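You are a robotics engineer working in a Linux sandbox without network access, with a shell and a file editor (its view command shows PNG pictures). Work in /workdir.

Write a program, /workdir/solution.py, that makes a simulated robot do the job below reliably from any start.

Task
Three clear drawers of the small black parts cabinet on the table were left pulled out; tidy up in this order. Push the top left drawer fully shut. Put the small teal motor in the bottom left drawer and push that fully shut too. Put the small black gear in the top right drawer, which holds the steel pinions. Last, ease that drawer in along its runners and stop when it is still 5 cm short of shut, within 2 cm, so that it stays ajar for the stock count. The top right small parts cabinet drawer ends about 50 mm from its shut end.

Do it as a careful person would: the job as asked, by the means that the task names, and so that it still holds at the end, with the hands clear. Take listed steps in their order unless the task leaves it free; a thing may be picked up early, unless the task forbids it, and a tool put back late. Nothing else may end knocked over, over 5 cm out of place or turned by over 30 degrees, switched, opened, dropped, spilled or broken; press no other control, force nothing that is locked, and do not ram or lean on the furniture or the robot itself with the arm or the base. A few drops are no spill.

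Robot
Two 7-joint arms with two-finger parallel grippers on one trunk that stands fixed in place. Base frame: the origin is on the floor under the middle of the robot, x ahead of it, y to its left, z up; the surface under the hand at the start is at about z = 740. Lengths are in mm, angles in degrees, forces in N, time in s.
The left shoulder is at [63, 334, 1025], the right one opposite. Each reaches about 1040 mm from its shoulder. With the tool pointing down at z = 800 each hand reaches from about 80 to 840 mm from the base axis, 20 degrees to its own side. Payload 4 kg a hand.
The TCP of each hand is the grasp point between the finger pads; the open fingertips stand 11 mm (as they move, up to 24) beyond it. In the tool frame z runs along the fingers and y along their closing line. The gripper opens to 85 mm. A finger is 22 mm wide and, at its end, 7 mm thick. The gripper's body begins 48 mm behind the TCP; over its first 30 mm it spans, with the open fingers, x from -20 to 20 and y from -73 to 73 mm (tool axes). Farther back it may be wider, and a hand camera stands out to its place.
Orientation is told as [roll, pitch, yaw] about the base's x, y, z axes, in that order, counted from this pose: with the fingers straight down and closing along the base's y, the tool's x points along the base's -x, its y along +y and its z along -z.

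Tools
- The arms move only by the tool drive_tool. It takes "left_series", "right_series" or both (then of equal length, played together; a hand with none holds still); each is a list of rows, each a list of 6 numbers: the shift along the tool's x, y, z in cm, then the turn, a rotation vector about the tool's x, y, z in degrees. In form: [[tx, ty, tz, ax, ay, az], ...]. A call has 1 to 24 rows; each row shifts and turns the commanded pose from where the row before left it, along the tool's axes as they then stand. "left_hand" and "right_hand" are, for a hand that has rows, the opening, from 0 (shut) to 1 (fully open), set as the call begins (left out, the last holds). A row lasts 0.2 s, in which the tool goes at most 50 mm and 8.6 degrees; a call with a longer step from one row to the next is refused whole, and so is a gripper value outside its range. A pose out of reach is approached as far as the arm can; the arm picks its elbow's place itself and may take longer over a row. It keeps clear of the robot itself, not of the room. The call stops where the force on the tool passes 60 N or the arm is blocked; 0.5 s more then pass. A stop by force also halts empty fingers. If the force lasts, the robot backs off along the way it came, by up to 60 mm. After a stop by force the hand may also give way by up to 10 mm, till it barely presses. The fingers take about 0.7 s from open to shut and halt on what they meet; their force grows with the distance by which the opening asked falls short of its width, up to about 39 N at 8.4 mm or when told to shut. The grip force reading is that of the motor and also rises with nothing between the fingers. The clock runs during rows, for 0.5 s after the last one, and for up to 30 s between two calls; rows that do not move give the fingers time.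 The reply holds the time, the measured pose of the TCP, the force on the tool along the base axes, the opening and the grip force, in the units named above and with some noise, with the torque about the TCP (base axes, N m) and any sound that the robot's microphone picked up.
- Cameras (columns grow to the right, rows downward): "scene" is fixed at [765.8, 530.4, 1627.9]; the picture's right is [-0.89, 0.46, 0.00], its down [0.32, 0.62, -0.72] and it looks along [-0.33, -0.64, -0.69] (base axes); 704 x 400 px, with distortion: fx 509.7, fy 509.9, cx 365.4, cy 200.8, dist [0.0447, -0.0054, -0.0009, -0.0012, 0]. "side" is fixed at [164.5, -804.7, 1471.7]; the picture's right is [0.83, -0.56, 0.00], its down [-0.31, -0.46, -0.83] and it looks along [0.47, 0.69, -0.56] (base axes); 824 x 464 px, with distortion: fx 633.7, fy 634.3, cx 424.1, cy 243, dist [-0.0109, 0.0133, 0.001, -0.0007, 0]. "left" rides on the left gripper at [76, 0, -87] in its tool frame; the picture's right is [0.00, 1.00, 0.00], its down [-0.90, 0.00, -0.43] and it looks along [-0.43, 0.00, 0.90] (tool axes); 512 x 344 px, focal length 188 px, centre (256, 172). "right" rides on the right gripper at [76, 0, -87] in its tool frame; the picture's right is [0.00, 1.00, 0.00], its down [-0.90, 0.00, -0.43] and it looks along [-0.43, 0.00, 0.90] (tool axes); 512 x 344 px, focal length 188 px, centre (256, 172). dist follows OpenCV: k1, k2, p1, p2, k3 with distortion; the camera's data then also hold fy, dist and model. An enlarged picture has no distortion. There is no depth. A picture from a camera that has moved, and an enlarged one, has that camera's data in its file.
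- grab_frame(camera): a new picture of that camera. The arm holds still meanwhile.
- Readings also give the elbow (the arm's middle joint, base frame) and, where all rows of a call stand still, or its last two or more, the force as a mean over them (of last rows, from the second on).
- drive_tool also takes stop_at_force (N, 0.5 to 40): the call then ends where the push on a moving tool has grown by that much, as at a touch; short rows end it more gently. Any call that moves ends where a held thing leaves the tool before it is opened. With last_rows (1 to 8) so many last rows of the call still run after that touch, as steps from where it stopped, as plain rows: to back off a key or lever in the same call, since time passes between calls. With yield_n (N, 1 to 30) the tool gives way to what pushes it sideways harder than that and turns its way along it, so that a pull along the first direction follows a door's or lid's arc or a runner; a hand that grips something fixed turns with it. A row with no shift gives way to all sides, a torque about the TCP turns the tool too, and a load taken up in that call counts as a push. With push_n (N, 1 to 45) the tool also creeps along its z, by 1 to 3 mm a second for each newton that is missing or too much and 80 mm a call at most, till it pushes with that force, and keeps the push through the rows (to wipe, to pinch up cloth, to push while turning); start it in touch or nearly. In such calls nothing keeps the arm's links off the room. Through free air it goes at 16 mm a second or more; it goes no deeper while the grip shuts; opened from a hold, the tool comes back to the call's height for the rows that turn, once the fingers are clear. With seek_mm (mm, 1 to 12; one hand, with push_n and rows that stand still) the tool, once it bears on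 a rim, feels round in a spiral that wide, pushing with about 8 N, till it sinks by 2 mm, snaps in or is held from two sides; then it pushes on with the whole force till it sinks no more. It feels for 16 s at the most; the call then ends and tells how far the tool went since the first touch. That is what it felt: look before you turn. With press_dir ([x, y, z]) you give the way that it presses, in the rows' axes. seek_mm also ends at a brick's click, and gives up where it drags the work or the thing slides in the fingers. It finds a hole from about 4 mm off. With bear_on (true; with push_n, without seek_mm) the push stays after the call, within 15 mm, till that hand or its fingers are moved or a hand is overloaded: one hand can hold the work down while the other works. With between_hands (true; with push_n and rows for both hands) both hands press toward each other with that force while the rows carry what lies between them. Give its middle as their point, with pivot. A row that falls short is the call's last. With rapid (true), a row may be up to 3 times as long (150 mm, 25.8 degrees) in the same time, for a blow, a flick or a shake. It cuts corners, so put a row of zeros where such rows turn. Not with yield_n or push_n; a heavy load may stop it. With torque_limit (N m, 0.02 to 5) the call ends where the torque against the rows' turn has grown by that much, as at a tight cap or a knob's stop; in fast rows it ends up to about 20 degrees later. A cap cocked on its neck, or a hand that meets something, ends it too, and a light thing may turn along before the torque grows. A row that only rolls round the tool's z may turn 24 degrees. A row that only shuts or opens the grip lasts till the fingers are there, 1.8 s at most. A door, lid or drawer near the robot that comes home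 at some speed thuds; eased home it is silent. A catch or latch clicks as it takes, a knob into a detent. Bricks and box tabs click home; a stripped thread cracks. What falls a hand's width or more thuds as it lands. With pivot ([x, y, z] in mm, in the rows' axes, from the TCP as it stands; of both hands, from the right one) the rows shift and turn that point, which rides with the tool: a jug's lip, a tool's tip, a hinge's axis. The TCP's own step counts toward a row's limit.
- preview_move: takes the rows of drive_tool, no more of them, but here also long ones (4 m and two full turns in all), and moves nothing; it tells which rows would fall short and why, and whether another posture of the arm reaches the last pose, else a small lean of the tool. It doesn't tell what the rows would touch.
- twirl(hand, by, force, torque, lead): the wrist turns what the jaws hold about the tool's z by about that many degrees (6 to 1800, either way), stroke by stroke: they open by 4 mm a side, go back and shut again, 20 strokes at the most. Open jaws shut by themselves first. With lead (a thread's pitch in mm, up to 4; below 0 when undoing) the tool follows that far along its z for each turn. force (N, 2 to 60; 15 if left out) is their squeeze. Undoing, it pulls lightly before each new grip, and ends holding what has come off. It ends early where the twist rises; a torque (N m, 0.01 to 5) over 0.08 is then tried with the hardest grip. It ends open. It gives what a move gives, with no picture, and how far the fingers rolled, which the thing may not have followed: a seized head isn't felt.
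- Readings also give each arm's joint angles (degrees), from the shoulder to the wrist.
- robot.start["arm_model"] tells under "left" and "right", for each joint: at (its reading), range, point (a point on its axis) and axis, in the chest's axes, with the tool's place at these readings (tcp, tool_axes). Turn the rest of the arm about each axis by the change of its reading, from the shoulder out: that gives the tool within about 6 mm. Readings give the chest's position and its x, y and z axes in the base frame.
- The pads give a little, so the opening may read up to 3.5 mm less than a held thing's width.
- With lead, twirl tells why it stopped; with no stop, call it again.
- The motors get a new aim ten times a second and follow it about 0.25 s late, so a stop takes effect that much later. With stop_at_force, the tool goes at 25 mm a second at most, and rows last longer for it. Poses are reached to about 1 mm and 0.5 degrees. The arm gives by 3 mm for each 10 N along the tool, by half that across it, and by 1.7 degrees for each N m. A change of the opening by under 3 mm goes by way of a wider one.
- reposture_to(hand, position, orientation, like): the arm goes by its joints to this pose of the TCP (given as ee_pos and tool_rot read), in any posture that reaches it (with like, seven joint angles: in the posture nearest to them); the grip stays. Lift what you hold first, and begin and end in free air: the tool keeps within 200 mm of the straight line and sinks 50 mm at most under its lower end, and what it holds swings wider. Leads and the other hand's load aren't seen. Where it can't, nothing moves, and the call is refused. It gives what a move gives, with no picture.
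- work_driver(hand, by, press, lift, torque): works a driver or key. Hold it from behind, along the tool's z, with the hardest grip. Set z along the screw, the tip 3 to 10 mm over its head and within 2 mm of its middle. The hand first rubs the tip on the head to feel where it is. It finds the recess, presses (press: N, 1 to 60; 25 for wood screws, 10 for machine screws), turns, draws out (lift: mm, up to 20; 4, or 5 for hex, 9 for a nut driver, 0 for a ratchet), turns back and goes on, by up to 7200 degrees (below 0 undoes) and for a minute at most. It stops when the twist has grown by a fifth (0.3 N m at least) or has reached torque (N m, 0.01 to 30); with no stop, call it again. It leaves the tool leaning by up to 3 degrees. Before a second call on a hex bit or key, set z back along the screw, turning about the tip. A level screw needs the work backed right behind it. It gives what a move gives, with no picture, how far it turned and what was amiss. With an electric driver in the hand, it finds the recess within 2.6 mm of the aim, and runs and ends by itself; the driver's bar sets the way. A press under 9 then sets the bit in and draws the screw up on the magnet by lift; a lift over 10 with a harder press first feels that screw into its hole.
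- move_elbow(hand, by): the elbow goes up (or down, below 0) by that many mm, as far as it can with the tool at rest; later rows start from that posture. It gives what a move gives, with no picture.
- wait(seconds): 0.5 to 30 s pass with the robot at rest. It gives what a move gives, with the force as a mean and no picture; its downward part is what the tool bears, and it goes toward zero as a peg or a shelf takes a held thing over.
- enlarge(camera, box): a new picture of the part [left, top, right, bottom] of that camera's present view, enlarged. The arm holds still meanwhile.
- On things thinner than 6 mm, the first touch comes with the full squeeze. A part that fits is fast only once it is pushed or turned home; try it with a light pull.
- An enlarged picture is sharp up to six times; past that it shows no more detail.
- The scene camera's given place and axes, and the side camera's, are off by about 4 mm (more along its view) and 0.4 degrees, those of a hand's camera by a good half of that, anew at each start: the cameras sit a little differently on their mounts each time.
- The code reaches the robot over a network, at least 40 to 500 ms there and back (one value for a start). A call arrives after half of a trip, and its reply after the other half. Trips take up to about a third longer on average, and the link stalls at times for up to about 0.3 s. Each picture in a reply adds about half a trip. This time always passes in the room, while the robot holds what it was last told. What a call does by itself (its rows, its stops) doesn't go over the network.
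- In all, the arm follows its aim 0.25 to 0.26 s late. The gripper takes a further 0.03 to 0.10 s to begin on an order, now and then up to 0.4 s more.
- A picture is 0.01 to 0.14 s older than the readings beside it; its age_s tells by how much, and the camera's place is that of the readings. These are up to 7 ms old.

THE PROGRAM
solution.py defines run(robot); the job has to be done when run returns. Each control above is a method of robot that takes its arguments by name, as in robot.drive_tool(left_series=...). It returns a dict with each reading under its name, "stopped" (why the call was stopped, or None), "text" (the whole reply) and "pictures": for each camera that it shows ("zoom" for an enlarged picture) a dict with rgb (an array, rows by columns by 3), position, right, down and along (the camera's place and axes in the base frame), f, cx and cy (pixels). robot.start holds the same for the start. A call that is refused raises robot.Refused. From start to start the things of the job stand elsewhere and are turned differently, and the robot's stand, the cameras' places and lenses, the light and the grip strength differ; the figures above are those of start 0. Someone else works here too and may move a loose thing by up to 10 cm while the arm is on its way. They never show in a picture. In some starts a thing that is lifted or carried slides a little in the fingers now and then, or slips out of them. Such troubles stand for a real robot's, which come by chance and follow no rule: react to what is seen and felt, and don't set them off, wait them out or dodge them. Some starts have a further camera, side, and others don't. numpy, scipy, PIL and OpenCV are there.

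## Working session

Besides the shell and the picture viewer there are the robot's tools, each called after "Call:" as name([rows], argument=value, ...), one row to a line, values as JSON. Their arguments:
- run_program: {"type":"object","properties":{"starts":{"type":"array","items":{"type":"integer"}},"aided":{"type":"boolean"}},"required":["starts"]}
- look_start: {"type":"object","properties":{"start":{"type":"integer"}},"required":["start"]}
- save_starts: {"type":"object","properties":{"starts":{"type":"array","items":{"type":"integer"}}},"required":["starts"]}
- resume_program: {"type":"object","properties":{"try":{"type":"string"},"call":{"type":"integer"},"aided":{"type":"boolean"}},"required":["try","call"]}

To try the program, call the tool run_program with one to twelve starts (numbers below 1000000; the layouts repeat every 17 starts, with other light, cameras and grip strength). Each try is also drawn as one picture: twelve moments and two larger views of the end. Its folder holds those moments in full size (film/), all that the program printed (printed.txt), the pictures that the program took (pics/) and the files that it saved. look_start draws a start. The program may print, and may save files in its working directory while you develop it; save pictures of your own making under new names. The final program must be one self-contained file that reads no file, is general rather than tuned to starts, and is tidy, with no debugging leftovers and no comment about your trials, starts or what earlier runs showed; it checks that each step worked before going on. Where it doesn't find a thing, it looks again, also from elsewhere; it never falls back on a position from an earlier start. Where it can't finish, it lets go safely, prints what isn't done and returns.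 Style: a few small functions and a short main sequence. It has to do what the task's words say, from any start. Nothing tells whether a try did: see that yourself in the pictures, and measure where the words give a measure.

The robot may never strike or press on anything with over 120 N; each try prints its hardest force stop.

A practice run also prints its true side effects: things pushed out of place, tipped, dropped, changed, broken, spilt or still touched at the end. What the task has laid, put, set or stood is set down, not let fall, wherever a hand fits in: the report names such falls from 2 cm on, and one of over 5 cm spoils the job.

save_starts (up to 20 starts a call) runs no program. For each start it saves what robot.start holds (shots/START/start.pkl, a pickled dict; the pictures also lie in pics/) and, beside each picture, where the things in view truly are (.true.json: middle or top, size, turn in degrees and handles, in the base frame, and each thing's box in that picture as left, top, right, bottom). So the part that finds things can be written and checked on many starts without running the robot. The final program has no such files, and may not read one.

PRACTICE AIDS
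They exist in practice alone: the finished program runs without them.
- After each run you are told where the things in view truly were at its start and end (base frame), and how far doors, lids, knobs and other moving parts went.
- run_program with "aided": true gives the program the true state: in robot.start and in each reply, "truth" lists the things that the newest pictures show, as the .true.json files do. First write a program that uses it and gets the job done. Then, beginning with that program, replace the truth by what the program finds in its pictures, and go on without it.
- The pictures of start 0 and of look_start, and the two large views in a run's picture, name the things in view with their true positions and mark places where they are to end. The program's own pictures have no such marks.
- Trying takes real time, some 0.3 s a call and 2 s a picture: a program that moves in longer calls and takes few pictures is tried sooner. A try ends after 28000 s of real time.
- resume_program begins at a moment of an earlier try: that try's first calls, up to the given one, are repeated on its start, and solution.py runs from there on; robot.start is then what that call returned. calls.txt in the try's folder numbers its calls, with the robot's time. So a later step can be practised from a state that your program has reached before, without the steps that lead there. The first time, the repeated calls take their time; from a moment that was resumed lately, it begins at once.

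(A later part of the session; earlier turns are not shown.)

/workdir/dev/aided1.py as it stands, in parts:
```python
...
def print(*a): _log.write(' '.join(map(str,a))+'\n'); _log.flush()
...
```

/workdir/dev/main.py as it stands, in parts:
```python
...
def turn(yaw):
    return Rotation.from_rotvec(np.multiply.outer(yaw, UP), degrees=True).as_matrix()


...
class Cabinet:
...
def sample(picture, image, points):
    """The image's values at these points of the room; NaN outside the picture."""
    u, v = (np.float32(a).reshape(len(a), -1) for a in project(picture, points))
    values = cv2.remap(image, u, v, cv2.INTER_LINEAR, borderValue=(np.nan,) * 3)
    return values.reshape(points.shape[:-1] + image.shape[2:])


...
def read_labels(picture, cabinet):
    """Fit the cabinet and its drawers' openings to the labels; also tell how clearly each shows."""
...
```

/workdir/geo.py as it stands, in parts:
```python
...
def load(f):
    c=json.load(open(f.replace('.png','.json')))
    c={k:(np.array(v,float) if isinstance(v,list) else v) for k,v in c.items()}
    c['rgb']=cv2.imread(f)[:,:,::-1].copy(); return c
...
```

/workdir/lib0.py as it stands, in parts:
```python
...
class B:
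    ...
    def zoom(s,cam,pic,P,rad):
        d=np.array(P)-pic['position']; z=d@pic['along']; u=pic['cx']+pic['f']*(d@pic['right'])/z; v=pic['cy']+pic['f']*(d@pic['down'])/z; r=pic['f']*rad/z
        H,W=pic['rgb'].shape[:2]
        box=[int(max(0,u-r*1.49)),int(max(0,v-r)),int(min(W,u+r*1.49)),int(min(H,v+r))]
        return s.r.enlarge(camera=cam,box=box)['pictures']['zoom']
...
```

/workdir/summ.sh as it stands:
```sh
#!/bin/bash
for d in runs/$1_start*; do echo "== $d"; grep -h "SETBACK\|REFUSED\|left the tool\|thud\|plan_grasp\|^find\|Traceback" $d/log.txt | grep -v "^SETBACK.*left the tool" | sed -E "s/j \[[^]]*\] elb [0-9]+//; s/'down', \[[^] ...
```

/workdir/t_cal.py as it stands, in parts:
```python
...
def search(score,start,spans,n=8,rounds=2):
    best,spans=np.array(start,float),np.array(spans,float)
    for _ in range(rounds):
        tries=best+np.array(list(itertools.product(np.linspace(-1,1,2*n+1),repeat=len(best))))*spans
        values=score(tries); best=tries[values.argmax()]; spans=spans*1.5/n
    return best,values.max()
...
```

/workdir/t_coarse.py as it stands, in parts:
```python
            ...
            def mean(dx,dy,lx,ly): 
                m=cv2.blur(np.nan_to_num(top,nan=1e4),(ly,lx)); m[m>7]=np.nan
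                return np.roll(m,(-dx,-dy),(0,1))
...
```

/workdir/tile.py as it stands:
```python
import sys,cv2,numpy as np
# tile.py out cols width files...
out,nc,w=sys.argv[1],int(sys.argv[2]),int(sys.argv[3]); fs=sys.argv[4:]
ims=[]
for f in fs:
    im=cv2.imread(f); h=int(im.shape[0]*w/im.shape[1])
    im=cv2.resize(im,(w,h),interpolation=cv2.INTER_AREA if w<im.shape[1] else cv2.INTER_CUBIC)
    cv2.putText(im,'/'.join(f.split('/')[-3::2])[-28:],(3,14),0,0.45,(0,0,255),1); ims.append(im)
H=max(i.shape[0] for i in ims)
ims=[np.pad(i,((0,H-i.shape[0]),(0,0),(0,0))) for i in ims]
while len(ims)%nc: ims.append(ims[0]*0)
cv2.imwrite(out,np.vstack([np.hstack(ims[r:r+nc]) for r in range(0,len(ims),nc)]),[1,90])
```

Call:
run_program(starts=[87,102,103,105,106,107,110,111,113,116,117,118], aided=true)

```text
start 87: the program ran to its end; ended at 312 s after 194 calls; force stops 0; side effects: none; picture: runs/022_start87/film.png
truly, at the start (base frame, mm): top left small parts cabinet drawer middle [870.0, -73.0, 925.0], slid to 80.0 (shut 0.0, open 117.0); spare motor middle [326.0, 60.0, 756.0], turned 83.0 degrees; bottom left small parts cabinet drawer inside top [841.0, -73.0, 752.0], turned -90.0 degrees; bottom left small parts cabinet drawer middle [840.0, -73.0, 770.0], slid to 110.0 (shut 0.0, open 117.0); small spur gear middle [541.0, 120.0, 746.0], turned 85.0 degrees; top right small parts cabinet drawer inside top [841.0, -187.0, 906.0], turned -90.0 degrees; top right small parts cabinet drawer middle [840.0, -187.0, 925.0], slid to 110.0 (shut 0.0, open 117.0); parts scale tare button middle [574.0, -205.0, 759.0], slid to -0.0 (shut 0.0, open 2.0)
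truly, at the end (base frame, mm): top left small parts cabinet drawer middle [950.0, -73.0, 925.0], slid to -0.0 (shut 0.0, open 117.0); spare motor middle [927.0, -67.0, 768.0], turned 71.0 degrees; bottom left small parts cabinet drawer middle [950.0, -73.0, 770.0], slid to -0.0 (shut 0.0, open 117.0); small spur gear middle [915.0, -198.0, 913.0], turned 82.0 degrees; top right small parts cabinet drawer inside top [901.0, -187.0, 906.0], turned -90.0 degrees; top right small parts cabinet drawer middle [899.0, -187.0, 925.0], slid to 50.8 (shut 0.0, open 117.0)
truly, parts that move: top left small parts cabinet drawer slides from 0 (shut) to 117 (open) mm: 80 at the start, -0 to 80 on the way, -0 at the end; bottom left small parts cabinet drawer slides from 0 (shut) to 117 (open) mm: 110 at the start, -0 to 110.3 on the way, -0 at the end; top right small parts cabinet drawer slides from 0 (shut) to 117 (open) mm: 110 at the start, 50.8 to 110 on the way, 50.8 at the end; parts scale tare button slides from 0 (shut) to 2 (open) mm: -0 at the start, -0 to -0 on the way, -0 at the end; middle left small parts cabinet drawer slides from 0 (shut) to 117 (open) mm: 0 at the start, 0 to 0 on the way, 0 at the end; middle right small parts cabinet drawer slides from 0 (shut) to 117 (open) mm: 0 at the start, 0 to 0 on the way, 0 at the end
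Done; the top right drawer is open by 50 mm.

start 102: the program ran to its end; ended at 272 s after 162 calls; force stops 0; side effects: none; picture: runs/022_start102/film.png
truly, at the start (base frame, mm): top left small parts cabinet drawer middle [820.0, -223.0, 925.0], slid to 80.0 (shut 0.0, open 117.0); spare motor middle [415.0, 153.0, 756.0], turned -9.0 degrees; bottom left small parts cabinet drawer inside top [791.0, -223.0, 752.0], turned -90.0 degrees; bottom left small parts cabinet drawer middle [790.0, -223.0, 770.0], slid to 110.0 (shut 0.0, open 117.0); small spur gear middle [361.0, -146.0, 746.0], turned -40.0 degrees; top right small parts cabinet drawer inside top [791.0, -337.0, 906.0], turned -90.0 degrees; top right small parts cabinet drawer middle [790.0, -337.0, 925.0], slid to 110.0 (shut 0.0, open 117.0); nylon spacer middle [545.0, 90.0, 749.0], turned -90.0 degrees
truly, at the end (base frame, mm): top left small parts cabinet drawer middle [900.0, -223.0, 925.0], slid to -0.0 (shut 0.0, open 117.0); spare motor middle [878.0, -220.0, 768.0], turned -109.0 degrees; bottom left small parts cabinet drawer inside top [902.0, -223.0, 752.0], turned -90.0 degrees; bottom left small parts cabinet drawer middle [900.0, -223.0, 770.0], slid to -0.0 (shut 0.0, open 117.0); small spur gear middle [861.0, -350.0, 913.0], turned -96.0 degrees; top right small parts cabinet drawer inside top [848.0, -337.0, 906.0], turned -90.0 degrees; top right small parts cabinet drawer middle [846.0, -337.0, 925.0], slid to 53.6 (shut 0.0, open 117.0)
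truly, parts that move: top left small parts cabinet drawer slides from 0 (shut) to 117 (open) mm: 80 at the start, -0 to 80 on the way, -0 at the end; bottom left small parts cabinet drawer slides from 0 (shut) to 117 (open) mm: 110 at the start, -0 to 110.2 on the way, -0 at the end; top right small parts cabinet drawer slides from 0 (shut) to 117 (open) mm: 110 at the start, 53.6 to 112.9 on the way, 53.6 at the end; parts scale tare button slides from 0 (shut) to 2 (open) mm: -0 at the start, -0 to -0 on the way, -0 at the end; middle left small parts cabinet drawer slides from 0 (shut) to 117 (open) mm: 0 at the start, 0 to 0 on the way, 0 at the end
Done; the top right drawer is open by 55 mm.

start 103: the program ran to its end; ended at 267 s after 162 calls; force stops 0; side effects: none; picture: runs/022_start103/film.png
truly, at the start (base frame, mm): top left small parts cabinet drawer middle [920.0, -23.0, 925.0], slid to 80.0 (shut 0.0, open 117.0); spare motor middle [460.0, 239.0, 756.0], turned 89.0 degrees; bottom left small parts cabinet drawer inside top [891.0, -23.0, 752.0], turned -90.0 degrees; bottom left small parts cabinet drawer middle [890.0, -23.0, 770.0], slid to 110.0 (shut 0.0, open 117.0); small spur gear middle [578.0, 51.0, 746.0], turned -109.0 degrees; top right small parts cabinet drawer inside top [891.0, -137.0, 906.0], turned -90.0 degrees; top right small parts cabinet drawer middle [890.0, -137.0, 925.0], slid to 110.0 (shut 0.0, open 117.0)
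truly, at the end (base frame, mm): top left small parts cabinet drawer middle [1000.0, -23.0, 925.0], slid to -0.0 (shut 0.0, open 117.0); spare motor middle [980.0, -21.0, 768.0], turned 73.0 degrees; bottom left small parts cabinet drawer middle [1000.0, -23.0, 770.0], slid to -0.0 (shut 0.0, open 117.0); small spur gear middle [963.0, -149.0, 913.0], turned -142.0 degrees; top right small parts cabinet drawer inside top [951.0, -137.0, 906.0], turned -90.0 degrees; top right small parts cabinet drawer middle [949.0, -137.0, 925.0], slid to 50.7 (shut 0.0, open 117.0)
truly, parts that move: top left small parts cabinet drawer slides from 0 (shut) to 117 (open) mm: 80 at the start, -0 to 80 on the way, -0 at the end; bottom left small parts cabinet drawer slides from 0 (shut) to 117 (open) mm: 110 at the start, -0 to 110.3 on the way, -0 at the end; top right small parts cabinet drawer slides from 0 (shut) to 117 (open) mm: 110 at the start, 50.7 to 110.8 on the way, 50.7 at the end; parts scale tare button slides from 0 (shut) to 2 (open) mm: -0 at the start, -0 to -0 on the way, -0 at the end; middle left small parts cabinet drawer slides from 0 (shut) to 117 (open) mm: 0 at the start, 0 to 0 on the way, 0 at the end; middle right small parts cabinet drawer slides from 0 (shut) to 117 (open) mm: 0 at the start, 0 to 0 on the way, 0 at the end
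Done; the top right drawer is open by 50 mm.

start 105: the program ran to its end; ended at 343 s after 166 calls; force stops 0; side effects: none; picture: runs/022_start105/film.png
truly, at the start (base frame, mm): top left small parts cabinet drawer middle [770.0, -73.0, 925.0], slid to 80.0 (shut 0.0, open 117.0); spare motor middle [382.0, 259.0, 756.0], turned -80.0 degrees; bottom left small parts cabinet drawer inside top [741.0, -73.0, 752.0], turned -90.0 degrees; bottom left small parts cabinet drawer middle [740.0, -73.0, 770.0], slid to 110.0 (shut 0.0, open 117.0); small spur gear middle [346.0, 26.0, 746.0], turned 30.0 degrees; top right small parts cabinet drawer inside top [741.0, -187.0, 906.0], turned -90.0 degrees; top right small parts cabinet drawer middle [740.0, -187.0, 925.0], slid to 110.0 (shut 0.0, open 117.0)
truly, at the end (base frame, mm): top left small parts cabinet drawer middle [850.0, -73.0, 925.0], slid to -0.0 (shut 0.0, open 117.0); spare motor middle [834.0, -77.0, 768.0], turned 70.0 degrees; bottom left small parts cabinet drawer middle [850.0, -73.0, 770.0], slid to -0.0 (shut 0.0, open 117.0); small spur gear middle [810.0, -202.0, 913.0], turned -20.0 degrees; top right small parts cabinet drawer inside top [799.0, -187.0, 906.0], turned -90.0 degrees; top right small parts cabinet drawer middle [798.0, -187.0, 925.0], slid to 52.1 (shut 0.0, open 117.0)
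truly, parts that move: top left small parts cabinet drawer slides from 0 (shut) to 117 (open) mm: 80 at the start, -0 to 80 on the way, -0 at the end; bottom left small parts cabinet drawer slides from 0 (shut) to 117 (open) mm: 110 at the start, -0 to 110 on the way, -0 at the end; top right small parts cabinet drawer slides from 0 (shut) to 117 (open) mm: 110 at the start, 52.1 to 113.5 on the way, 52.1 at the end; parts scale tare button slides from 0 (shut) to 2 (open) mm: -0 at the start, -0 to -0 on the way, -0 at the end; middle left small parts cabinet drawer slides from 0 (shut) to 117 (open) mm: 0 at the start, 0 to 0 on the way, 0 at the end
Done; the top right drawer is open by 50 mm.

start 106: the program ran to its end; ended at 290 s after 163 calls; force stops 0; side effects: none; picture: runs/022_start106/film.png
truly, at the start (base frame, mm): top left small parts cabinet drawer middle [770.0, -73.0, 925.0], slid to 80.0 (shut 0.0, open 117.0); spare motor middle [327.0, 139.0, 756.0], turned -136.0 degrees; bottom left small parts cabinet drawer inside top [741.0, -73.0, 752.0], turned -90.0 degrees; bottom left small parts cabinet drawer middle [740.0, -73.0, 770.0], slid to 110.0 (shut 0.0, open 117.0); small spur gear middle [431.0, 23.0, 746.0], turned -73.0 degrees; top right small parts cabinet drawer inside top [741.0, -187.0, 906.0], turned -90.0 degrees; top right small parts cabinet drawer middle [740.0, -187.0, 925.0], slid to 110.0 (shut 0.0, open 117.0); pinion gear middle [696.0, -213.0, 912.0], turned 83.0 degrees; pinion gear middle [693.0, -188.0, 912.0], turned -9.0 degrees; pinion gear middle [698.0, -157.0, 912.0], turned 115.0 degrees; parts scale tare button middle [474.0, -205.0, 759.0], slid to -0.0 (shut 0.0, open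 2.0); pinion gear middle [723.0, -217.0, 912.0], turned -37.0 degrees; pinion gear middle [727.0, -187.0, 912.0], turned -113.0 degrees; screw tub middle [530.0, 50.0, 758.0], turned -80.0 degrees; pinion gear middle [755.0, -160.0, 912.0], turned -178.0 degrees; bearing bush middle [726.0, -70.0, 910.0], turned -134.0 degrees
truly, at the end (base frame, mm): top left small parts cabinet drawer middle [850.0, -73.0, 925.0], slid to -0.0 (shut 0.0, open 117.0); spare motor middle [830.0, -75.0, 768.0], turned 72.0 degrees; bottom left small parts cabinet drawer inside top [851.0, -73.0, 752.0], turned -90.0 degrees; bottom left small parts cabinet drawer middle [850.0, -73.0, 770.0], slid to -0.0 (shut 0.0, open 117.0); small spur gear middle [807.0, -202.0, 919.0], turned -113.0 degrees; top right small parts cabinet drawer inside top [798.0, -187.0, 906.0], turned -90.0 degrees; top right small parts cabinet drawer middle [797.0, -187.0, 925.0], slid to 53.3 (shut 0.0, open 117.0)
truly, parts that move: top left small parts cabinet drawer slides from 0 (shut) to 117 (open) mm: 80 at the start, -0 to 80 on the way, -0 at the end; bottom left small parts cabinet drawer slides from 0 (shut) to 117 (open) mm: 110 at the start, -0 to 110 on the way, -0 at the end; top right small parts cabinet drawer slides from 0 (shut) to 117 (open) mm: 110 at the start, 53.3 to 115.2 on the way, 53.3 at the end; parts scale tare button slides from 0 (shut) to 2 (open) mm: -0 at the start, -0 to -0 on the way, -0 at the end; middle left small parts cabinet drawer slides from 0 (shut) to 117 (open) mm: 0 at the start, 0 to 0 on the way, 0 at the end; middle right small parts cabinet drawer slides from 0 (shut) to 117 (open) mm: 0 at the start, 0 to 0 on the way, 0 at the end
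Done; the top right drawer is open by 52 mm.

start 107: the program ran to its end; ended at 321 s after 204 calls; force stops 0; side effects: none; picture: runs/022_start107/film.png
truly, at the start (base frame, mm): top left small parts cabinet drawer middle [820.0, 177.0, 925.0], slid to 80.0 (shut 0.0, open 117.0); spare motor middle [364.0, 512.0, 756.0], turned 53.0 degrees; bottom left small parts cabinet drawer inside top [792.0, 177.0, 752.0], turned -90.0 degrees; bottom left small parts cabinet drawer middle [790.0, 177.0, 770.0], slid to 110.0 (shut 0.0, open 117.0); small spur gear middle [353.0, 213.0, 746.0], turned -42.0 degrees; top right small parts cabinet drawer inside top [792.0, 63.0, 906.0], turned -90.0 degrees; top right small parts cabinet drawer middle [790.0, 63.0, 925.0], slid to 110.0 (shut 0.0, open 117.0)
truly, at the end (base frame, mm): top left small parts cabinet drawer middle [900.0, 177.0, 925.0], slid to -0.0 (shut 0.0, open 117.0); spare motor middle [883.0, 180.0, 768.0], turned 71.0 degrees; bottom left small parts cabinet drawer middle [900.0, 177.0, 770.0], slid to -0.0 (shut 0.0, open 117.0); small spur gear middle [865.0, 51.0, 913.0], turned -70.0 degrees; top right small parts cabinet drawer inside top [852.0, 63.0, 906.0], turned -90.0 degrees; top right small parts cabinet drawer middle [850.0, 63.0, 925.0], slid to 49.8 (shut 0.0, open 117.0); hand brush middle [610.0, -450.0, 999.0], turned -90.0 degrees
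truly, parts that move: top left small parts cabinet drawer slides from 0 (shut) to 117 (open) mm: 80 at the start, -0 to 80 on the way, -0 at the end; bottom left small parts cabinet drawer slides from 0 (shut) to 117 (open) mm: 110 at the start, -0 to 110.3 on the way, -0 at the end; top right small parts cabinet drawer slides from 0 (shut) to 117 (open) mm: 110 at the start, 49.8 to 110.1 on the way, 49.8 at the end; top tool cabinet drawer slides from 0 (shut) to 375 (open) mm: 0 at the start, 0 to 0 on the way, 0 at the end; second tool cabinet drawer slides from 0 (shut) to 375 (open) mm: 0 at the start, 0 to 0 on the way, 0 at the end; parts scale tare button slides from 0 (shut) to 2 (open) mm: -0 at the start, -0 to -0 on the way, -0 at the end; middle left small parts cabinet drawer slides from 0 (shut) to 117 (open) mm: 0 at the start, 0 to 0 on the way, 0 at the end; middle right small parts cabinet drawer slides from 0 (shut) to 117 (open) mm: 0 at the start, 0 to 0 on the way, 0 at the end
Done; the top right drawer is open by 50 mm.

start 110: the program ran to its end; ended at 325 s after 180 calls; force stops 0; side effects: none; picture: runs/022_start110/film.png
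truly, at the start (base frame, mm): top left small parts cabinet drawer middle [776.0, -454.0, 925.0], slid to 80.0 (shut 0.0, open 117.0); spare motor middle [476.0, -2.0, 756.0], turned -174.0 degrees; bottom left small parts cabinet drawer inside top [756.0, -434.0, 752.0], turned -135.0 degrees; bottom left small parts cabinet drawer middle [754.0, -433.0, 770.0], slid to 110.0 (shut 0.0, open 117.0); small spur gear middle [577.0, -106.0, 746.0], turned -177.0 degrees; top right small parts cabinet drawer inside top [675.0, -515.0, 906.0], turned -135.0 degrees; top right small parts cabinet drawer middle [674.0, -514.0, 925.0], slid to 110.0 (shut 0.0, open 117.0); pinion gear middle [624.0, -501.0, 912.0], turned 38.0 degrees; pinion gear middle [640.0, -481.0, 912.0], turned -54.0 degrees; pinion gear middle [641.0, -523.0, 912.0], turned -82.0 degrees; pinion gear middle [665.0, -462.0, 912.0], turned 70.0 degrees; pinion gear middle [665.0, -505.0, 912.0], turned -158.0 degrees; pinion gear middle [688.0, -483.0, 912.0], turned 40.0 degrees; hand brush middle [184.0, -750.0, 999.0], turned -135.0 degrees; pinion gear middle [704.0, -505.0, 912.0], turned 137.0 degrees; bearing bush middle [721.0, -445.0, 910.0], turned -107.0 degrees
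truly, at the end (base frame, mm): top left small parts cabinet drawer middle [832.0, -511.0, 925.0], slid to -0.0 (shut 0.0, open 117.0); spare motor middle [819.0, -497.0, 768.0], turned 25.0 degrees; bottom left small parts cabinet drawer inside top [833.0, -512.0, 752.0], turned -135.0 degrees; bottom left small parts cabinet drawer middle [832.0, -511.0, 770.0], slid to -0.0 (shut 0.0, open 117.0); small spur gear middle [719.0, -575.0, 913.0], turned 116.0 degrees; top right small parts cabinet drawer inside top [718.0, -558.0, 906.0], turned -135.0 degrees; top right small parts cabinet drawer middle [716.0, -556.0, 925.0], slid to 49.8 (shut 0.0, open 117.0)
truly, parts that move: top left small parts cabinet drawer slides from 0 (shut) to 117 (open) mm: 80 at the start, -0 to 80 on the way, -0 at the end; bottom left small parts cabinet drawer slides from 0 (shut) to 117 (open) mm: 110 at the start, -0 to 110.4 on the way, -0 at the end; top right small parts cabinet drawer slides from 0 (shut) to 117 (open) mm: 110 at the start, 49.8 to 116.7 on the way, 49.8 at the end; parts scale tare button slides from 0 (shut) to 2 (open) mm: -0 at the start, -0 to -0 on the way, -0 at the end; middle left small parts cabinet drawer slides from 0 (shut) to 117 (open) mm: 0 at the start, 0 to 0 on the way, 0 at the end; middle right small parts cabinet drawer slides from 0 (shut) to 117 (open) mm: 0 at the start, 0 to 0 on the way, 0 at the end; bottom right small parts cabinet drawer slides from 0 (shut) to 117 (open) mm: 0 at the start, 0 to 0 on the way, 0 at the end; light switch rocker turns from -7 (shut) to 7 (open) degrees: 7 at the start, 7 to 7 on the way, 7 at the end
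Done; the top right drawer is open by 50 mm.

start 111: the program ran to its end; ended at 281 s after 178 calls; force stops 0; side effects: none; picture: runs/022_start111/film.png
truly, at the start (base frame, mm): top left small parts cabinet drawer middle [920.0, -423.0, 925.0], slid to 80.0 (shut 0.0, open 117.0); spare motor middle [504.0, -241.0, 756.0], turned -74.0 degrees; bottom left small parts cabinet drawer inside top [891.0, -423.0, 752.0], turned -90.0 degrees; bottom left small parts cabinet drawer middle [890.0, -423.0, 770.0], slid to 110.0 (shut 0.0, open 117.0); small spur gear middle [448.0, -361.0, 746.0], turned -68.0 degrees; top right small parts cabinet drawer middle [890.0, -537.0, 925.0], slid to 110.0 (shut 0.0, open 117.0)
truly, at the end (base frame, mm): top left small parts cabinet drawer middle [1000.0, -423.0, 925.0], slid to -0.0 (shut 0.0, open 117.0); spare motor middle [984.0, -423.0, 768.0], turned -108.0 degrees; bottom left small parts cabinet drawer middle [1000.0, -423.0, 770.0], slid to -0.0 (shut 0.0, open 117.0); small spur gear middle [962.0, -550.0, 913.0], turned -91.0 degrees; top right small parts cabinet drawer inside top [950.0, -537.0, 906.0], turned -90.0 degrees; top right small parts cabinet drawer middle [948.0, -537.0, 925.0], slid to 51.6 (shut 0.0, open 117.0)
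truly, parts that move: top left small parts cabinet drawer slides from 0 (shut) to 117 (open) mm: 80 at the start, -0 to 80 on the way, -0 at the end; bottom left small parts cabinet drawer slides from 0 (shut) to 117 (open) mm: 110 at the start, -0 to 110 on the way, -0 at the end; top right small parts cabinet drawer slides from 0 (shut) to 117 (open) mm: 110 at the start, 51.6 to 111.1 on the way, 51.6 at the end; parts scale tare button slides from 0 (shut) to 2 (open) mm: -0 at the start, -0 to -0 on the way, -0 at the end; middle left small parts cabinet drawer slides from 0 (shut) to 117 (open) mm: 0 at the start, 0 to 0 on the way, 0 at the end; bottom right small parts cabinet drawer slides from 0 (shut) to 117 (open) mm: 0 at the start, 0 to 0 on the way, 0 at the end; middle right small parts cabinet drawer slides from 0 (shut) to 117 (open) mm: 0 at the start, 0 to 0 on the way, 0 at the end
Done; the top right drawer is open by 52 mm.

start 113: the program ran to its end; ended at 86 s after 38 calls; force stops 0; side effects: none; picture: runs/022_start113/film.png
truly, at the start (base frame, mm): top left small parts cabinet drawer middle [770.0, 27.0, 925.0], slid to 80.0 (shut 0.0, open 117.0); spare motor middle [429.0, 281.0, 756.0], turned 62.0 degrees; bottom left small parts cabinet drawer inside top [742.0, 27.0, 752.0], turned -90.0 degrees; bottom left small parts cabinet drawer middle [740.0, 27.0, 770.0], slid to 110.0 (shut 0.0, open 117.0); small spur gear middle [352.0, 48.0, 746.0], turned 161.0 degrees; top right small parts cabinet drawer inside top [741.0, -87.0, 906.0], turned -90.0 degrees; top right small parts cabinet drawer middle [740.0, -87.0, 925.0], slid to 110.0 (shut 0.0, open 117.0); parts scale tare button middle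 [474.0, -105.0, 759.0], slid to -0.0 (shut 0.0, open 2.0); pinion gear middle [693.0, -88.0, 912.0], turned -9.0 degrees; pinion gear middle [698.0, -57.0, 912.0], turned 115.0 degrees
truly, at the end (base frame, mm): top left small parts cabinet drawer middle [770.0, 27.0, 925.0], slid to 80.0 (shut 0.0, open 117.0); spare motor middle [429.0, 281.0, 756.0], turned 62.0 degrees; bottom left small parts cabinet drawer inside top [742.0, 27.0, 752.0], turned -90.0 degrees; bottom left small parts cabinet drawer middle [740.0, 27.0, 770.0], slid to 110.0 (shut 0.0, open 117.0); small spur gear middle [352.0, 48.0, 746.0], turned 161.0 degrees; top right small parts cabinet drawer inside top [741.0, -87.0, 906.0], turned -90.0 degrees; top right small parts cabinet drawer middle [740.0, -87.0, 925.0], slid to 110.0 (shut 0.0, open 117.0); hand brush middle [560.0, -600.0, 999.0], turned -90.0 degrees
truly, parts that move: top left small parts cabinet drawer slides from 0 (shut) to 117 (open) mm: 80 at the start, 80 to 80 on the way, 80 at the end; bottom left small parts cabinet drawer slides from 0 (shut) to 117 (open) mm: 110 at the start, 110 to 110 on the way, 110 at the end; top right small parts cabinet drawer slides from 0 (shut) to 117 (open) mm: 110 at the start, 110 to 110 on the way, 110 at the end; parts scale tare button slides from 0 (shut) to 2 (open) mm: -0 at the start, -0 to -0 on the way, -0 at the end
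Stopped: the drawers' labels can't be made out. Not done: shut the top left drawer; put the motor in the bottom left drawer; shut the bottom left drawer; put the gear in the top right drawer; leave the top right drawer ajar

start 116: the program ran to its end; ended at 326 s after 217 calls; force stops 0; side effects: none; picture: runs/022_start116/film.png
truly, at the start (base frame, mm): top left small parts cabinet drawer middle [870.0, 327.0, 925.0], slid to 80.0 (shut 0.0, open 117.0); spare motor middle [524.0, 511.0, 756.0], turned -52.0 degrees; bottom left small parts cabinet drawer inside top [842.0, 327.0, 752.0], turned -90.0 degrees; bottom left small parts cabinet drawer middle [840.0, 327.0, 770.0], slid to 110.0 (shut 0.0, open 117.0); small spur gear middle [378.0, 380.0, 746.0], turned 150.0 degrees; top right small parts cabinet drawer inside top [842.0, 213.0, 906.0], turned -90.0 degrees; top right small parts cabinet drawer middle [840.0, 213.0, 925.0], slid to 110.0 (shut 0.0, open 117.0); hand brush middle [660.0, -300.0, 999.0], turned -90.0 degrees
truly, at the end (base frame, mm): top left small parts cabinet drawer middle [950.0, 327.0, 925.0], slid to -0.0 (shut 0.0, open 117.0); spare motor middle [931.0, 331.0, 768.0], turned -109.0 degrees; bottom left small parts cabinet drawer middle [950.0, 327.0, 770.0], slid to -0.0 (shut 0.0, open 117.0); small spur gear middle [914.0, 203.0, 918.0], turned 125.0 degrees; top right small parts cabinet drawer inside top [901.0, 213.0, 906.0], turned -90.0 degrees; top right small parts cabinet drawer middle [899.0, 213.0, 925.0], slid to 50.7 (shut 0.0, open 117.0); hand brush middle [660.0, -300.0, 999.0], turned -90.0 degrees
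truly, parts that move: top left small parts cabinet drawer slides from 0 (shut) to 117 (open) mm: 80 at the start, -0 to 80 on the way, -0 at the end; bottom left small parts cabinet drawer slides from 0 (shut) to 117 (open) mm: 110 at the start, -0 to 110.3 on the way, -0 at the end; top right small parts cabinet drawer slides from 0 (shut) to 117 (open) mm: 110 at the start, 50.7 to 110 on the way, 50.7 at the end; top tool cabinet drawer slides from 0 (shut) to 375 (open) mm: 0 at the start, 0 to 0 on the way, 0 at the end; second tool cabinet drawer slides from 0 (shut) to 375 (open) mm: 0 at the start, 0 to 0 on the way, 0 at the end; middle left small parts cabinet drawer slides from 0 (shut) to 117 (open) mm: 0 at the start, 0 to 0 on the way, 0 at the end; parts scale tare button slides from 0 (shut) to 2 (open) mm: -0 at the start, -0 to -0 on the way, -0 at the end; middle right small parts cabinet drawer slides from 0 (shut) to 117 (open) mm: 0 at the start, 0 to 0 on the way, 0 at the end
Done; the top right drawer is open by 52 mm.

start 117: the program ran to its end; ended at 311 s after 162 calls; force stops 0; side effects: none; picture: runs/022_start117/film.png
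truly, at the start (base frame, mm): top left small parts cabinet drawer middle [870.0, -173.0, 925.0], slid to 80.0 (shut 0.0, open 117.0); spare motor middle [375.0, -40.0, 756.0], turned 71.0 degrees; bottom left small parts cabinet drawer inside top [841.0, -173.0, 752.0], turned -90.0 degrees; bottom left small parts cabinet drawer middle [840.0, -173.0, 770.0], slid to 110.0 (shut 0.0, open 117.0); small spur gear middle [528.0, -104.0, 746.0], turned 25.0 degrees; top right small parts cabinet drawer inside top [841.0, -287.0, 906.0], turned -90.0 degrees; top right small parts cabinet drawer middle [840.0, -287.0, 925.0], slid to 110.0 (shut 0.0, open 117.0)
truly, at the end (base frame, mm): top left small parts cabinet drawer middle [950.0, -173.0, 925.0], slid to -0.0 (shut 0.0, open 117.0); spare motor middle [931.0, -174.0, 768.0], turned 74.0 degrees; bottom left small parts cabinet drawer inside top [951.0, -173.0, 752.0], turned -90.0 degrees; bottom left small parts cabinet drawer middle [950.0, -173.0, 770.0], slid to -0.0 (shut 0.0, open 117.0); small spur gear middle [915.0, -302.0, 913.0], turned -18.0 degrees; top right small parts cabinet drawer inside top [901.0, -287.0, 906.0], turned -90.0 degrees; top right small parts cabinet drawer middle [899.0, -287.0, 925.0], slid to 50.6 (shut 0.0, open 117.0)
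truly, parts that move: top left small parts cabinet drawer slides from 0 (shut) to 117 (open) mm: 80 at the start, -0 to 80 on the way, -0 at the end; bottom left small parts cabinet drawer slides from 0 (shut) to 117 (open) mm: 110 at the start, -0 to 110 on the way, -0 at the end; top right small parts cabinet drawer slides from 0 (shut) to 117 (open) mm: 110 at the start, 50.6 to 110 on the way, 50.6 at the end; parts scale tare button slides from 0 (shut) to 2 (open) mm: -0 at the start, -0 to -0 on the way, -0 at the end; middle left small parts cabinet drawer slides from 0 (shut) to 117 (open) mm: 0 at the start, 0 to 0 on the way, 0 at the end
Done; the top right drawer is open by 50 mm.

start 118: the program ran to its end; ended at 318 s after 162 calls; force stops 0; side effects: none; picture: runs/022_start118/film.png
truly, at the start (base frame, mm): top left small parts cabinet drawer middle [820.0, -223.0, 925.0], slid to 80.0 (shut 0.0, open 117.0); spare motor middle [315.0, 48.0, 756.0], turned 11.0 degrees; bottom left small parts cabinet drawer inside top [791.0, -223.0, 752.0], turned -90.0 degrees; bottom left small parts cabinet drawer middle [790.0, -223.0, 770.0], slid to 110.0 (shut 0.0, open 117.0); small spur gear middle [431.0, -125.0, 746.0], turned 164.0 degrees; top right small parts cabinet drawer inside top [791.0, -337.0, 906.0], turned -90.0 degrees; top right small parts cabinet drawer middle [790.0, -337.0, 925.0], slid to 110.0 (shut 0.0, open 117.0); parts scale tare button middle [524.0, -355.0, 759.0], slid to -0.0 (shut 0.0, open 2.0)
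truly, at the end (base frame, mm): top left small parts cabinet drawer middle [900.0, -223.0, 925.0], slid to -0.0 (shut 0.0, open 117.0); spare motor middle [882.0, -223.0, 768.0], turned -107.0 degrees; bottom left small parts cabinet drawer middle [900.0, -223.0, 770.0], slid to -0.0 (shut 0.0, open 117.0); small spur gear middle [866.0, -350.0, 913.0], turned 136.0 degrees; top right small parts cabinet drawer inside top [854.0, -337.0, 906.0], turned -90.0 degrees; top right small parts cabinet drawer middle [852.0, -337.0, 925.0], slid to 47.4 (shut 0.0, open 117.0)
truly, parts that move: top left small parts cabinet drawer slides from 0 (shut) to 117 (open) mm: 80 at the start, -0 to 80 on the way, -0 at the end; bottom left small parts cabinet drawer slides from 0 (shut) to 117 (open) mm: 110 at the start, -0 to 110.1 on the way, -0 at the end; top right small parts cabinet drawer slides from 0 (shut) to 117 (open) mm: 110 at the start, 47.4 to 114.9 on the way, 47.4 at the end; parts scale tare button slides from 0 (shut) to 2 (open) mm: -0 at the start, -0 to -0 on the way, -0 at the end; middle left small parts cabinet drawer slides from 0 (shut) to 117 (open) mm: 0 at the start, 0 to 0 on the way, 0 at the end; middle right small parts cabinet drawer slides from 0 (shut) to 117 (open) mm: 0 at the start, 0 to 0 on the way, 0 at the end
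Done; the top right drawer is open by 46 mm.
```

```bash
cd /workdir; cut -c1-200 runs/022_start113/log.txt; ls runs/022_start113/pics/*.png | xargs -n1 basename | tr '\n' ' '; ./summ.sh 022 | grep -v "^find\|^plan"
```

```text
  #1 t=1.0 l grip [344.6, 151.0, 1191.0] gap 85.1 j [32, 4, 0, 71, 0, 105, 148] elb 1444  
  #2 t=9.2 l park [379.4, 370.4, 1226.8] gap 85.1 j [-1, 4, 7, 65, 0, 112, 8] elb 1442  
  #3 t=10.3 r grip [347.4, -143.9, 1136.1] gap 85.3 j [12, 5, -23, 81, 2, 94, 145] elb 1444  
  #4 t=18.3 r park [379.9, -369.8, 1227.2] gap 85.3 j [-4, 4, 4, 65, 0, 111, 8] elb 1445  
mount_error[#5 0.1s] [0.2, -2.3, 0.8]
mount_error[#6 0.2s] [1.0, 0.2, 3.7]
  #7 t=22.4 l go [500.2, 329.4, 1271.0] gap 85.1 j [-3, -18, 12, 101, -29, 50, 40] elb 1427  
  #8 t=24.9 r go [499.7, -329.9, 1269.7] gap 85.3 j [-3, -18, 12, 101, -29, 50, 40] elb 1422  
cabinet_guesses[#12 1.0s] ['[790.0, -35.0] yaw 0 None', '[773.1, -291.2] yaw 40 None', '[801.9, -1.1] yaw 60 None']
read_labels[#13 1.7s] ('[809.0, -31.0] yaw -0.5 [111.5, 141.5, 141.0]', [0.1, 0.37, 0.18, 0.35], [80.0, 110.0, 110.0])
  #14 t=31.9 l grip [500.3, 329.7, 1270.9] gap 85.1 j [-3, -18, 12, 101, -29, 49, 40] elb 1427  
  #15 t=36.1 l park [379.7, 370.3, 1226.8] gap 85.1 j [-4, 4, 4, 65, 0, 111, 8] elb 1444  
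  #16 t=37.3 r grip [500.0, -329.6, 1269.4] gap 85.3 j [-3, -18, 12, 101, -29, 50, 40] elb 1428  
  #17 t=41.5 r park [380.0, -369.5, 1227.5] gap 85.3 j [-3, 4, 5, 64, 0, 112, 8] elb 1445  
  #19 t=47.0 r go [519.2, -95.6, 999.1] gap 85.3 j [21, 10, -15, 113, 32, 28, 44] elb 1439  
  #22 t=50.8 r go [519.0, -94.5, 1128.3] gap 85.3 j [17, 4, -19, 95, 17, 50, 61] elb 1446  
  #23 t=51.9 r grip [519.1, -94.6, 1128.4] gap 85.3 j [17, 4, -19, 95, 17, 50, 61] elb 1446  
  #24 t=56.1 r park [380.5, -369.9, 1226.8] gap 85.3 j [-4, 4, 4, 64, 0, 112, 8] elb 1443  
read_labels[#24 1.7s] ('[790.7, -55.0] yaw 1.5 [-22.5, -5.0, -19.0]', [0.18, 0.16, 0.1, 0.08], [80.0, 110.0, 110.0])
  #26 t=63.0 r go [494.2, -93.6, 979.8] gap 85.3 j [24, 9, -15, 118, 40, 25, 33] elb 1440  
  #29 t=66.1 r go [495.0, -93.5, 1131.1] gap 85.3 j [13, 1, -25, 97, 18, 50, 59] elb 1448  
  #30 t=67.2 r grip [495.4, -93.6, 1130.6] gap 85.3 j [13, 1, -25, 97, 18, 50, 59] elb 1448  
  #31 t=71.5 r park [379.8, -370.1, 1227.0] gap 85.3 j [-8, 4, -1, 65, 0, 111, 7] elb 1447  
read_labels[#31 1.7s] ('[795.5, -55.5] yaw 0.0 [93.5, 53.5, -24.5]', [0.23, 0.15, 0.09, 0.09], [80.0, 110.0, 110.0])
  #33 t=77.9 r go [540.5, -93.9, 1029.0] gap 85.3 j [15, 11, -21, 106, 28, 34, 51] elb 1441  
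  #36 t=80.6 r go [539.6, -94.4, 1129.2] gap 85.3 j [12, 6, -23, 92, 18, 51, 62] elb 1443  
  #37 t=81.8 r grip [539.3, -94.4, 1129.4] gap 85.3 j [12, 6, -23, 92, 18, 51, 62] elb 1444  
  #38 t=86.0 r park [380.1, -370.0, 1226.7] gap 85.3 j [-7, 4, 0, 64, 0, 111, 7] elb 1444  
read_labels[#38 1.7s] ('[780.7, -54.3] yaw 1.5 [126.5, -13.5, -22.0]', [0.1, 0.18, 0.12, 0.08], [80.0, 110.0, 110.0])
SETBACK the drawers' labels can't be made out
000_left.png 000_right.png 000_scene.png 000_side.png 007_left.png 008_right.png 012_left.png 013_right.png 014_scene.png 015_side.png 016_zoom.png 026_right.png 027_zoom.png 035_right.png 036_zoom.png 044_right.png 045_zoom.png == runs/022_start102
== runs/022_start103
== runs/022_start105
  #36 REFUSED reposture_to it found no way there; nothing moved
== runs/022_start106
== runs/022_start107
SETBACK the motor is not where it was
== runs/022_start110
== runs/022_start111
== runs/022_start113
SETBACK the drawers' labels can't be made out
== runs/022_start116
SETBACK the gear is not where it was
== runs/022_start117
== runs/022_start118
== runs/022_start87
SETBACK the motor is not where it was
```

```bash
cd /workdir && python3 tile.py v/a.jpg 2 600 runs/022_start113/pics/{016_zoom,027_zoom,036_zoom,045_zoom}.png; grep -n -B3 -A4 REFUSED runs/022_start105/log.txt | cut -c1-170
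```

```text
27-  #33 t=79.4 r go [738.5, -63.2, 941.9] gap 0.0 j [36, 39, 4, 96, 99, 26, -122] elb 1354  
28-  #34 t=82.7 r go [573.4, -64.7, 1130.7] gap 0.0 j [41, 10, -7, 102, 63, 45, -87] elb 1440  
29-  #35 t=84.7 r grip [573.8, -64.9, 1130.3] gap 85.1 j [41, 10, -7, 102, 63, 45, -87] elb 1440  
30:  #36 REFUSED reposture_to it found no way there; nothing moved
31-  #37 t=88.3 r go [383.2, -372.5, 1228.3] gap 85.1 j [8, 4, 19, 64, -2, 112, 10] elb 1447  
32-  #38 t=90.2 r park [380.4, -370.2, 1227.1] gap 85.1 j [0, 4, 9, 64, -1, 112, 8] elb 1447  
33-  #40 t=95.1 r go [510.3, -191.1, 1001.5] gap 85.1 j [16, 2, -3, 121, 11, 22, 75] elb 1445  
34-  #43 t=98.0 r go [508.8, -189.3, 1130.7] gap 85.1 j [16, -4, -4, 102, 5, 47, 81] elb 1447  
```

View /workdir/v/a.jpg

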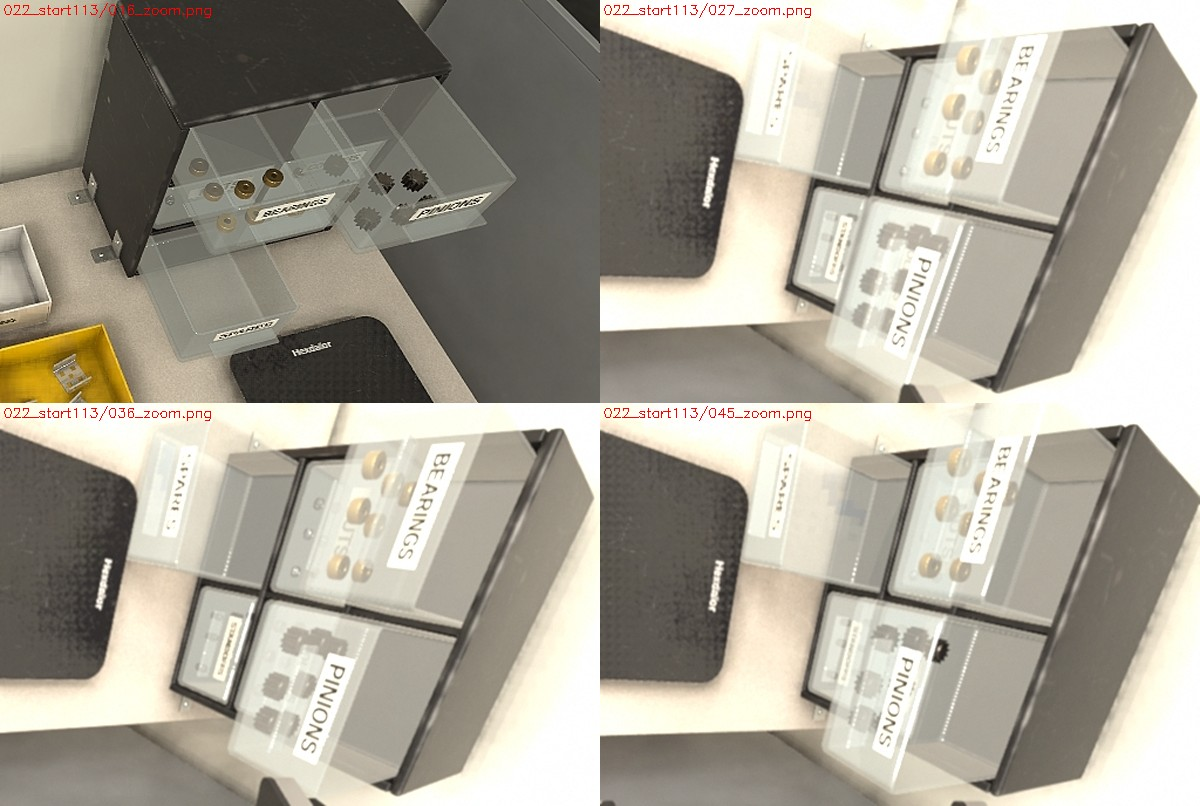

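```bash
cd /workdir && cat runs/022_start113/pics/027_zoom.json; echo; head -30 runs/022_start113/calls.txt | tr '\n' ';'; cat recs.py | head -30; nproc; free -g | head -2
```

```text
{"position": [440.2, -37.3, 1089.7], "right": [0.7957, 0.1977, 0.5725], "down": [-0.0201, -0.936, 0.3513], "along": [0.6054, -0.291, -0.7409], "f": 378.3, "cx": 120.2, "cy": 265.5, "age_s": 0.035}
1 1.0 s drive_tool;2 9.2 s reposture_to;3 10.3 s drive_tool;4 18.3 s reposture_to;5 18.7 s grab_frame;6 19.5 s grab_frame;7 22.4 s drive_tool;8 24.9 s drive_tool;9 25.3 s grab_frame;10 25.9 s grab_frame;11 26.6 s grab_frame;12 27.2 s grab_frame;13 28.8 s enlarge;14 31.9 s drive_tool;15 36.1 s reposture_to;16 37.3 s drive_tool;17 41.5 s reposture_to;18 41.9 s preview_move;19 47.0 s drive_tool;20 47.6 s grab_frame;21 48.3 s enlarge;22 50.8 s drive_tool;23 51.9 s drive_tool;24 56.1 s reposture_to;25 58.4 s preview_move;26 63.0 s drive_tool;27 63.5 s grab_frame;28 64.2 s enlarge;29 66.1 s drive_tool;30 67.2 s drive_tool;from t_off import *
TH={'motor':MOTOR,'gear':GEAR}
def recs(pat):
    for f in sorted(glob.glob(pat+'/rec.pkl')):
        with open(f,'rb') as h:
            while True:
                try: p,n,near,span,t=pickle.load(h)
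                except EOFError: break
                yield f.split('/')[1],p,TH[n],near,span,t
def draw(p,th,foot,yaw,im=None,col=(255,0,0)):
    im=p['rgb'].copy() if im is None else im
    e,o=rim(th); ax=turn(yaw).T; pts=e@ax+foot; out=o@ax
    pts[...,2]+=th.height*(np.sum(out*(p['position']-pts),-1)<0)
    u,v=project(p,pts.reshape(-1,3))
    for a,b in zip(u,v): cv2.circle(im,(int(a),int(b)),max(2,im.shape[1]//160),col,-1)
    return im
2
               total        used        free      shared  buff/cache   available
Mem:               3           0           3           0           0           3
```

```bash
cd /workdir && cat > mk_labels.py <<'EOF'
import json, glob, re, pickle, os, sys, numpy as np, cv2
sys.path.insert(0,'dev'); import main as M
def truth(n):
    T={}
    for f in glob.glob(f'shots/{n}/pics/*.true.json'):
        d=json.load(open(f))
        for t in (d if isinstance(d,list) else d.get('things',d)): T[t['name']]=t
    t=T['top left small parts cabinet drawer']; ax=-np.array(t['axis']); yaw=np.degrees(np.arctan2(ax[1],ax[0]))
    o=np.array(t['centre'])+M.turn(yaw)@[10,-57,0]; o[2]=740
    return o,yaw
out=[]
for d in sorted(glob.glob('runs/0*_start*')):
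    if not os.path.exists(d+'/log.txt') or not glob.glob(d+'/pics/*zoom.png'): continue
    s=int(d.split('start')[1]); o,yaw=truth(s%17)
    L=open(d+'/log.txt').read().split('\n')
    en=[int(l.split()[0]) for l in open(d+'/calls.txt') if l.split()[-1]=='enlarge']
    zs=sorted(glob.glob(d+'/pics/*_zoom.png'), key=lambda f:int(os.path.basename(f).split('_')[0]))
    if len(en)!=len(zs): print('skip',d,len(en),len(zs)); continue
    err=[np.array(eval(l.split('] ',1)[1])) for l in L if l.startswith('mount_error')]
    if len(err)<2: continue
    hand=None
    for l in L:
        m=re.match(r'  #\d+ t=\S+ ([lr]) ',l)
        if m: hand=m[1]
        if l.startswith('read_labels'):
            n=int(re.search(r'#(\d+)',l)[1]); tr=eval(l.split('] ',1)[1])[2]
            k=max(i for i,c in enumerate(en) if c<=n)
            p={a:(np.array(b) if isinstance(b,list) else b) for a,b in json.load(open(zs[k][:-3]+'json')).items()}
            rel=(p['position']-o)@M.turn(yaw); close=en[k]<n and abs(rel[1])<80 and rel[2]<420
            if close: e=err[hand=='r']
            else: e=err[int(p['position'][1]<0)] if 1300<p['position'][2]<1420 else np.zeros(3)
            p['position']=p['position']+e@np.array([p['right'],p['down'],p['along']])
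            out.append(dict(file=zs[k],pic=p,origin=o,yaw=yaw,open=tr,close=close))
pickle.dump(out,open('labels.pkl','wb')); print(len(out),sum(x['close'] for x in out))
EOF
python3 mk_labels.py
cat > t_lab3.py <<'EOF'
import sys, pickle, importlib, numpy as np, cv2
sys.path.insert(0,'dev')
from multiprocessing import Pool
cv2.setNumThreads(1)
M=importlib.import_module(sys.argv[1])
D=[d for d in pickle.load(open('labels.pkl','rb')) if d['close']]
def expose(rgb,g):
    if g==1: return rgb
    return np.uint8(255*np.clip((rgb/255.)**2.2*g,0,1)**(1/2.2)+0.5)
def one(a):
    i,g=a; d=D[i]; rng=np.random.default_rng(i)
    rgb=cv2.imread(d['file'])[...,::-1]
    p={**d['pic'],'rgb':expose(rgb,g)}
    guess=M.Cabinet(d['origin']+[rng.uniform(-12,12),rng.uniform(-10,10),0],d['yaw']+rng.uniform(-3,3))
    c,cl=M.read_labels(p,guess)
    e=(c.origin-d['origin'])@M.turn(d['yaw']); eo=np.array(list(c.openings.values()))-d['open']
    return d['file'][5:],g,e[:2],c.yaw-d['yaw'],eo,np.array(list(cl.values())),np.percentile(p['rgb'].mean(2),[50,90])
if __name__=='__main__':
    gs=eval(sys.argv[2]); step=int(sys.argv[3]) if len(sys.argv)>3 else 1
    idx=[i for i in range(len(D)) if i%step==0 or '113' in D[i]['file']]
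    with Pool(2) as P:
      for g in gs:
        R=P.map(one,[(i,g) for i in idx])
        ok=[r for r in R if abs(r[2]).max()<10 and abs(r[4]).max()<7]; bad=[r for r in R if not(abs(r[2]).max()<10 and abs(r[4]).max()<7)]
        print('gain',g,'ok',len(ok),'bad',len(bad))
        print('  err x,y mean',np.mean([r[2] for r in ok],0).round(1),'sd',np.std([r[2] for r in ok],0).round(1),'open sd',np.std([r[4] for r in ok],0).round(1),'max',np.abs([r[4] for r in ok]).max(0))
        print('  clarity min',np.min([r[5] for r in ok],0).round(2),'p10',np.percentile([r[5] for r in ok],10,axis=0).round(2),'median',np.median([r[5] for r in ok],0).round(2), 'lowest', np.sort([r[5].min() for r in ok])[:6].round(2))
        for r in bad[:8]: print('  BAD',r[0],r[2].round(),r[4].round(),r[5].round(2),r[6].round())
EOF
time python3 t_lab3.py main "[1]"
```

```text
121 89
gain 1 ok 86 bad 3
  err x,y mean [ 2.2 -0.3] sd [2.3 1.7] open sd [1.2 0.9 1.2] max [3.5 3.  5. ]
  clarity min [0.23 0.27 0.16 0.11] p10 [0.31 0.34 0.21 0.14] median [0.69 0.42 0.28 0.4 ] lowest [0.11 0.12 0.12 0.12 0.12 0.12]
  BAD 022_start113/pics/027_zoom.png [ 11. -25.] [-100.  -68. -130.] [0.17 0.15 0.1  0.08] [187. 254.]
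  BAD 022_start113/pics/036_zoom.png [15. 22.] [-104. -111. -136.] [0.25 0.07 0.05 0.19] [188. 252.]
  BAD 022_start113/pics/045_zoom.png [19. 23.] [ -78.  -81. -122.] [0.28 0.05 0.05 0.16] [169. 252.]
real	1m48.329s
user	2m31.867s
sys	0m46.367s
```

```bash
cd /workdir && cat > t_lab4.py <<'EOF'
import sys, pickle, numpy as np, cv2
sys.path.insert(0,'dev'); import main as M
D=[d for d in pickle.load(open('labels.pkl','rb')) if d['close']]
rows=[]
for d in D:
    rgb=cv2.imread(d['file']); p={**d['pic'],'rgb':rgb[...,::-1]}
    ims=[]
    for dr,o in zip(M.PULLED_OUT+M.LEFT_SHUT,list(d['open'])+[0,0,0]):
        ys,zs=np.arange(48,-48,-0.5),np.arange(18,-18,-0.5)
        pts=np.stack(np.broadcast_arrays(-o+2.,ys[None]+dr.y,zs[:,None]+dr.floor+M.LABEL_UP),-1)@M.turn(d['yaw']).T+d['origin']
        ims.append(np.nan_to_num(M.sample(p,np.float32(rgb),pts)).astype(np.uint8))
    im=np.hstack(ims); cv2.putText(im,d['file'][9:18].split('/')[0],(2,10),0,0.35,(0,0,255)); rows.append((d['file'],im))
sel=[im for f,im in rows if f.startswith('runs/022')]
cv2.imwrite('v/a.jpg',np.vstack(sel[::3]+[im for f,im in rows if '113' in f]))
EOF
python3 t_lab4.py
```

```text
(no output)
```

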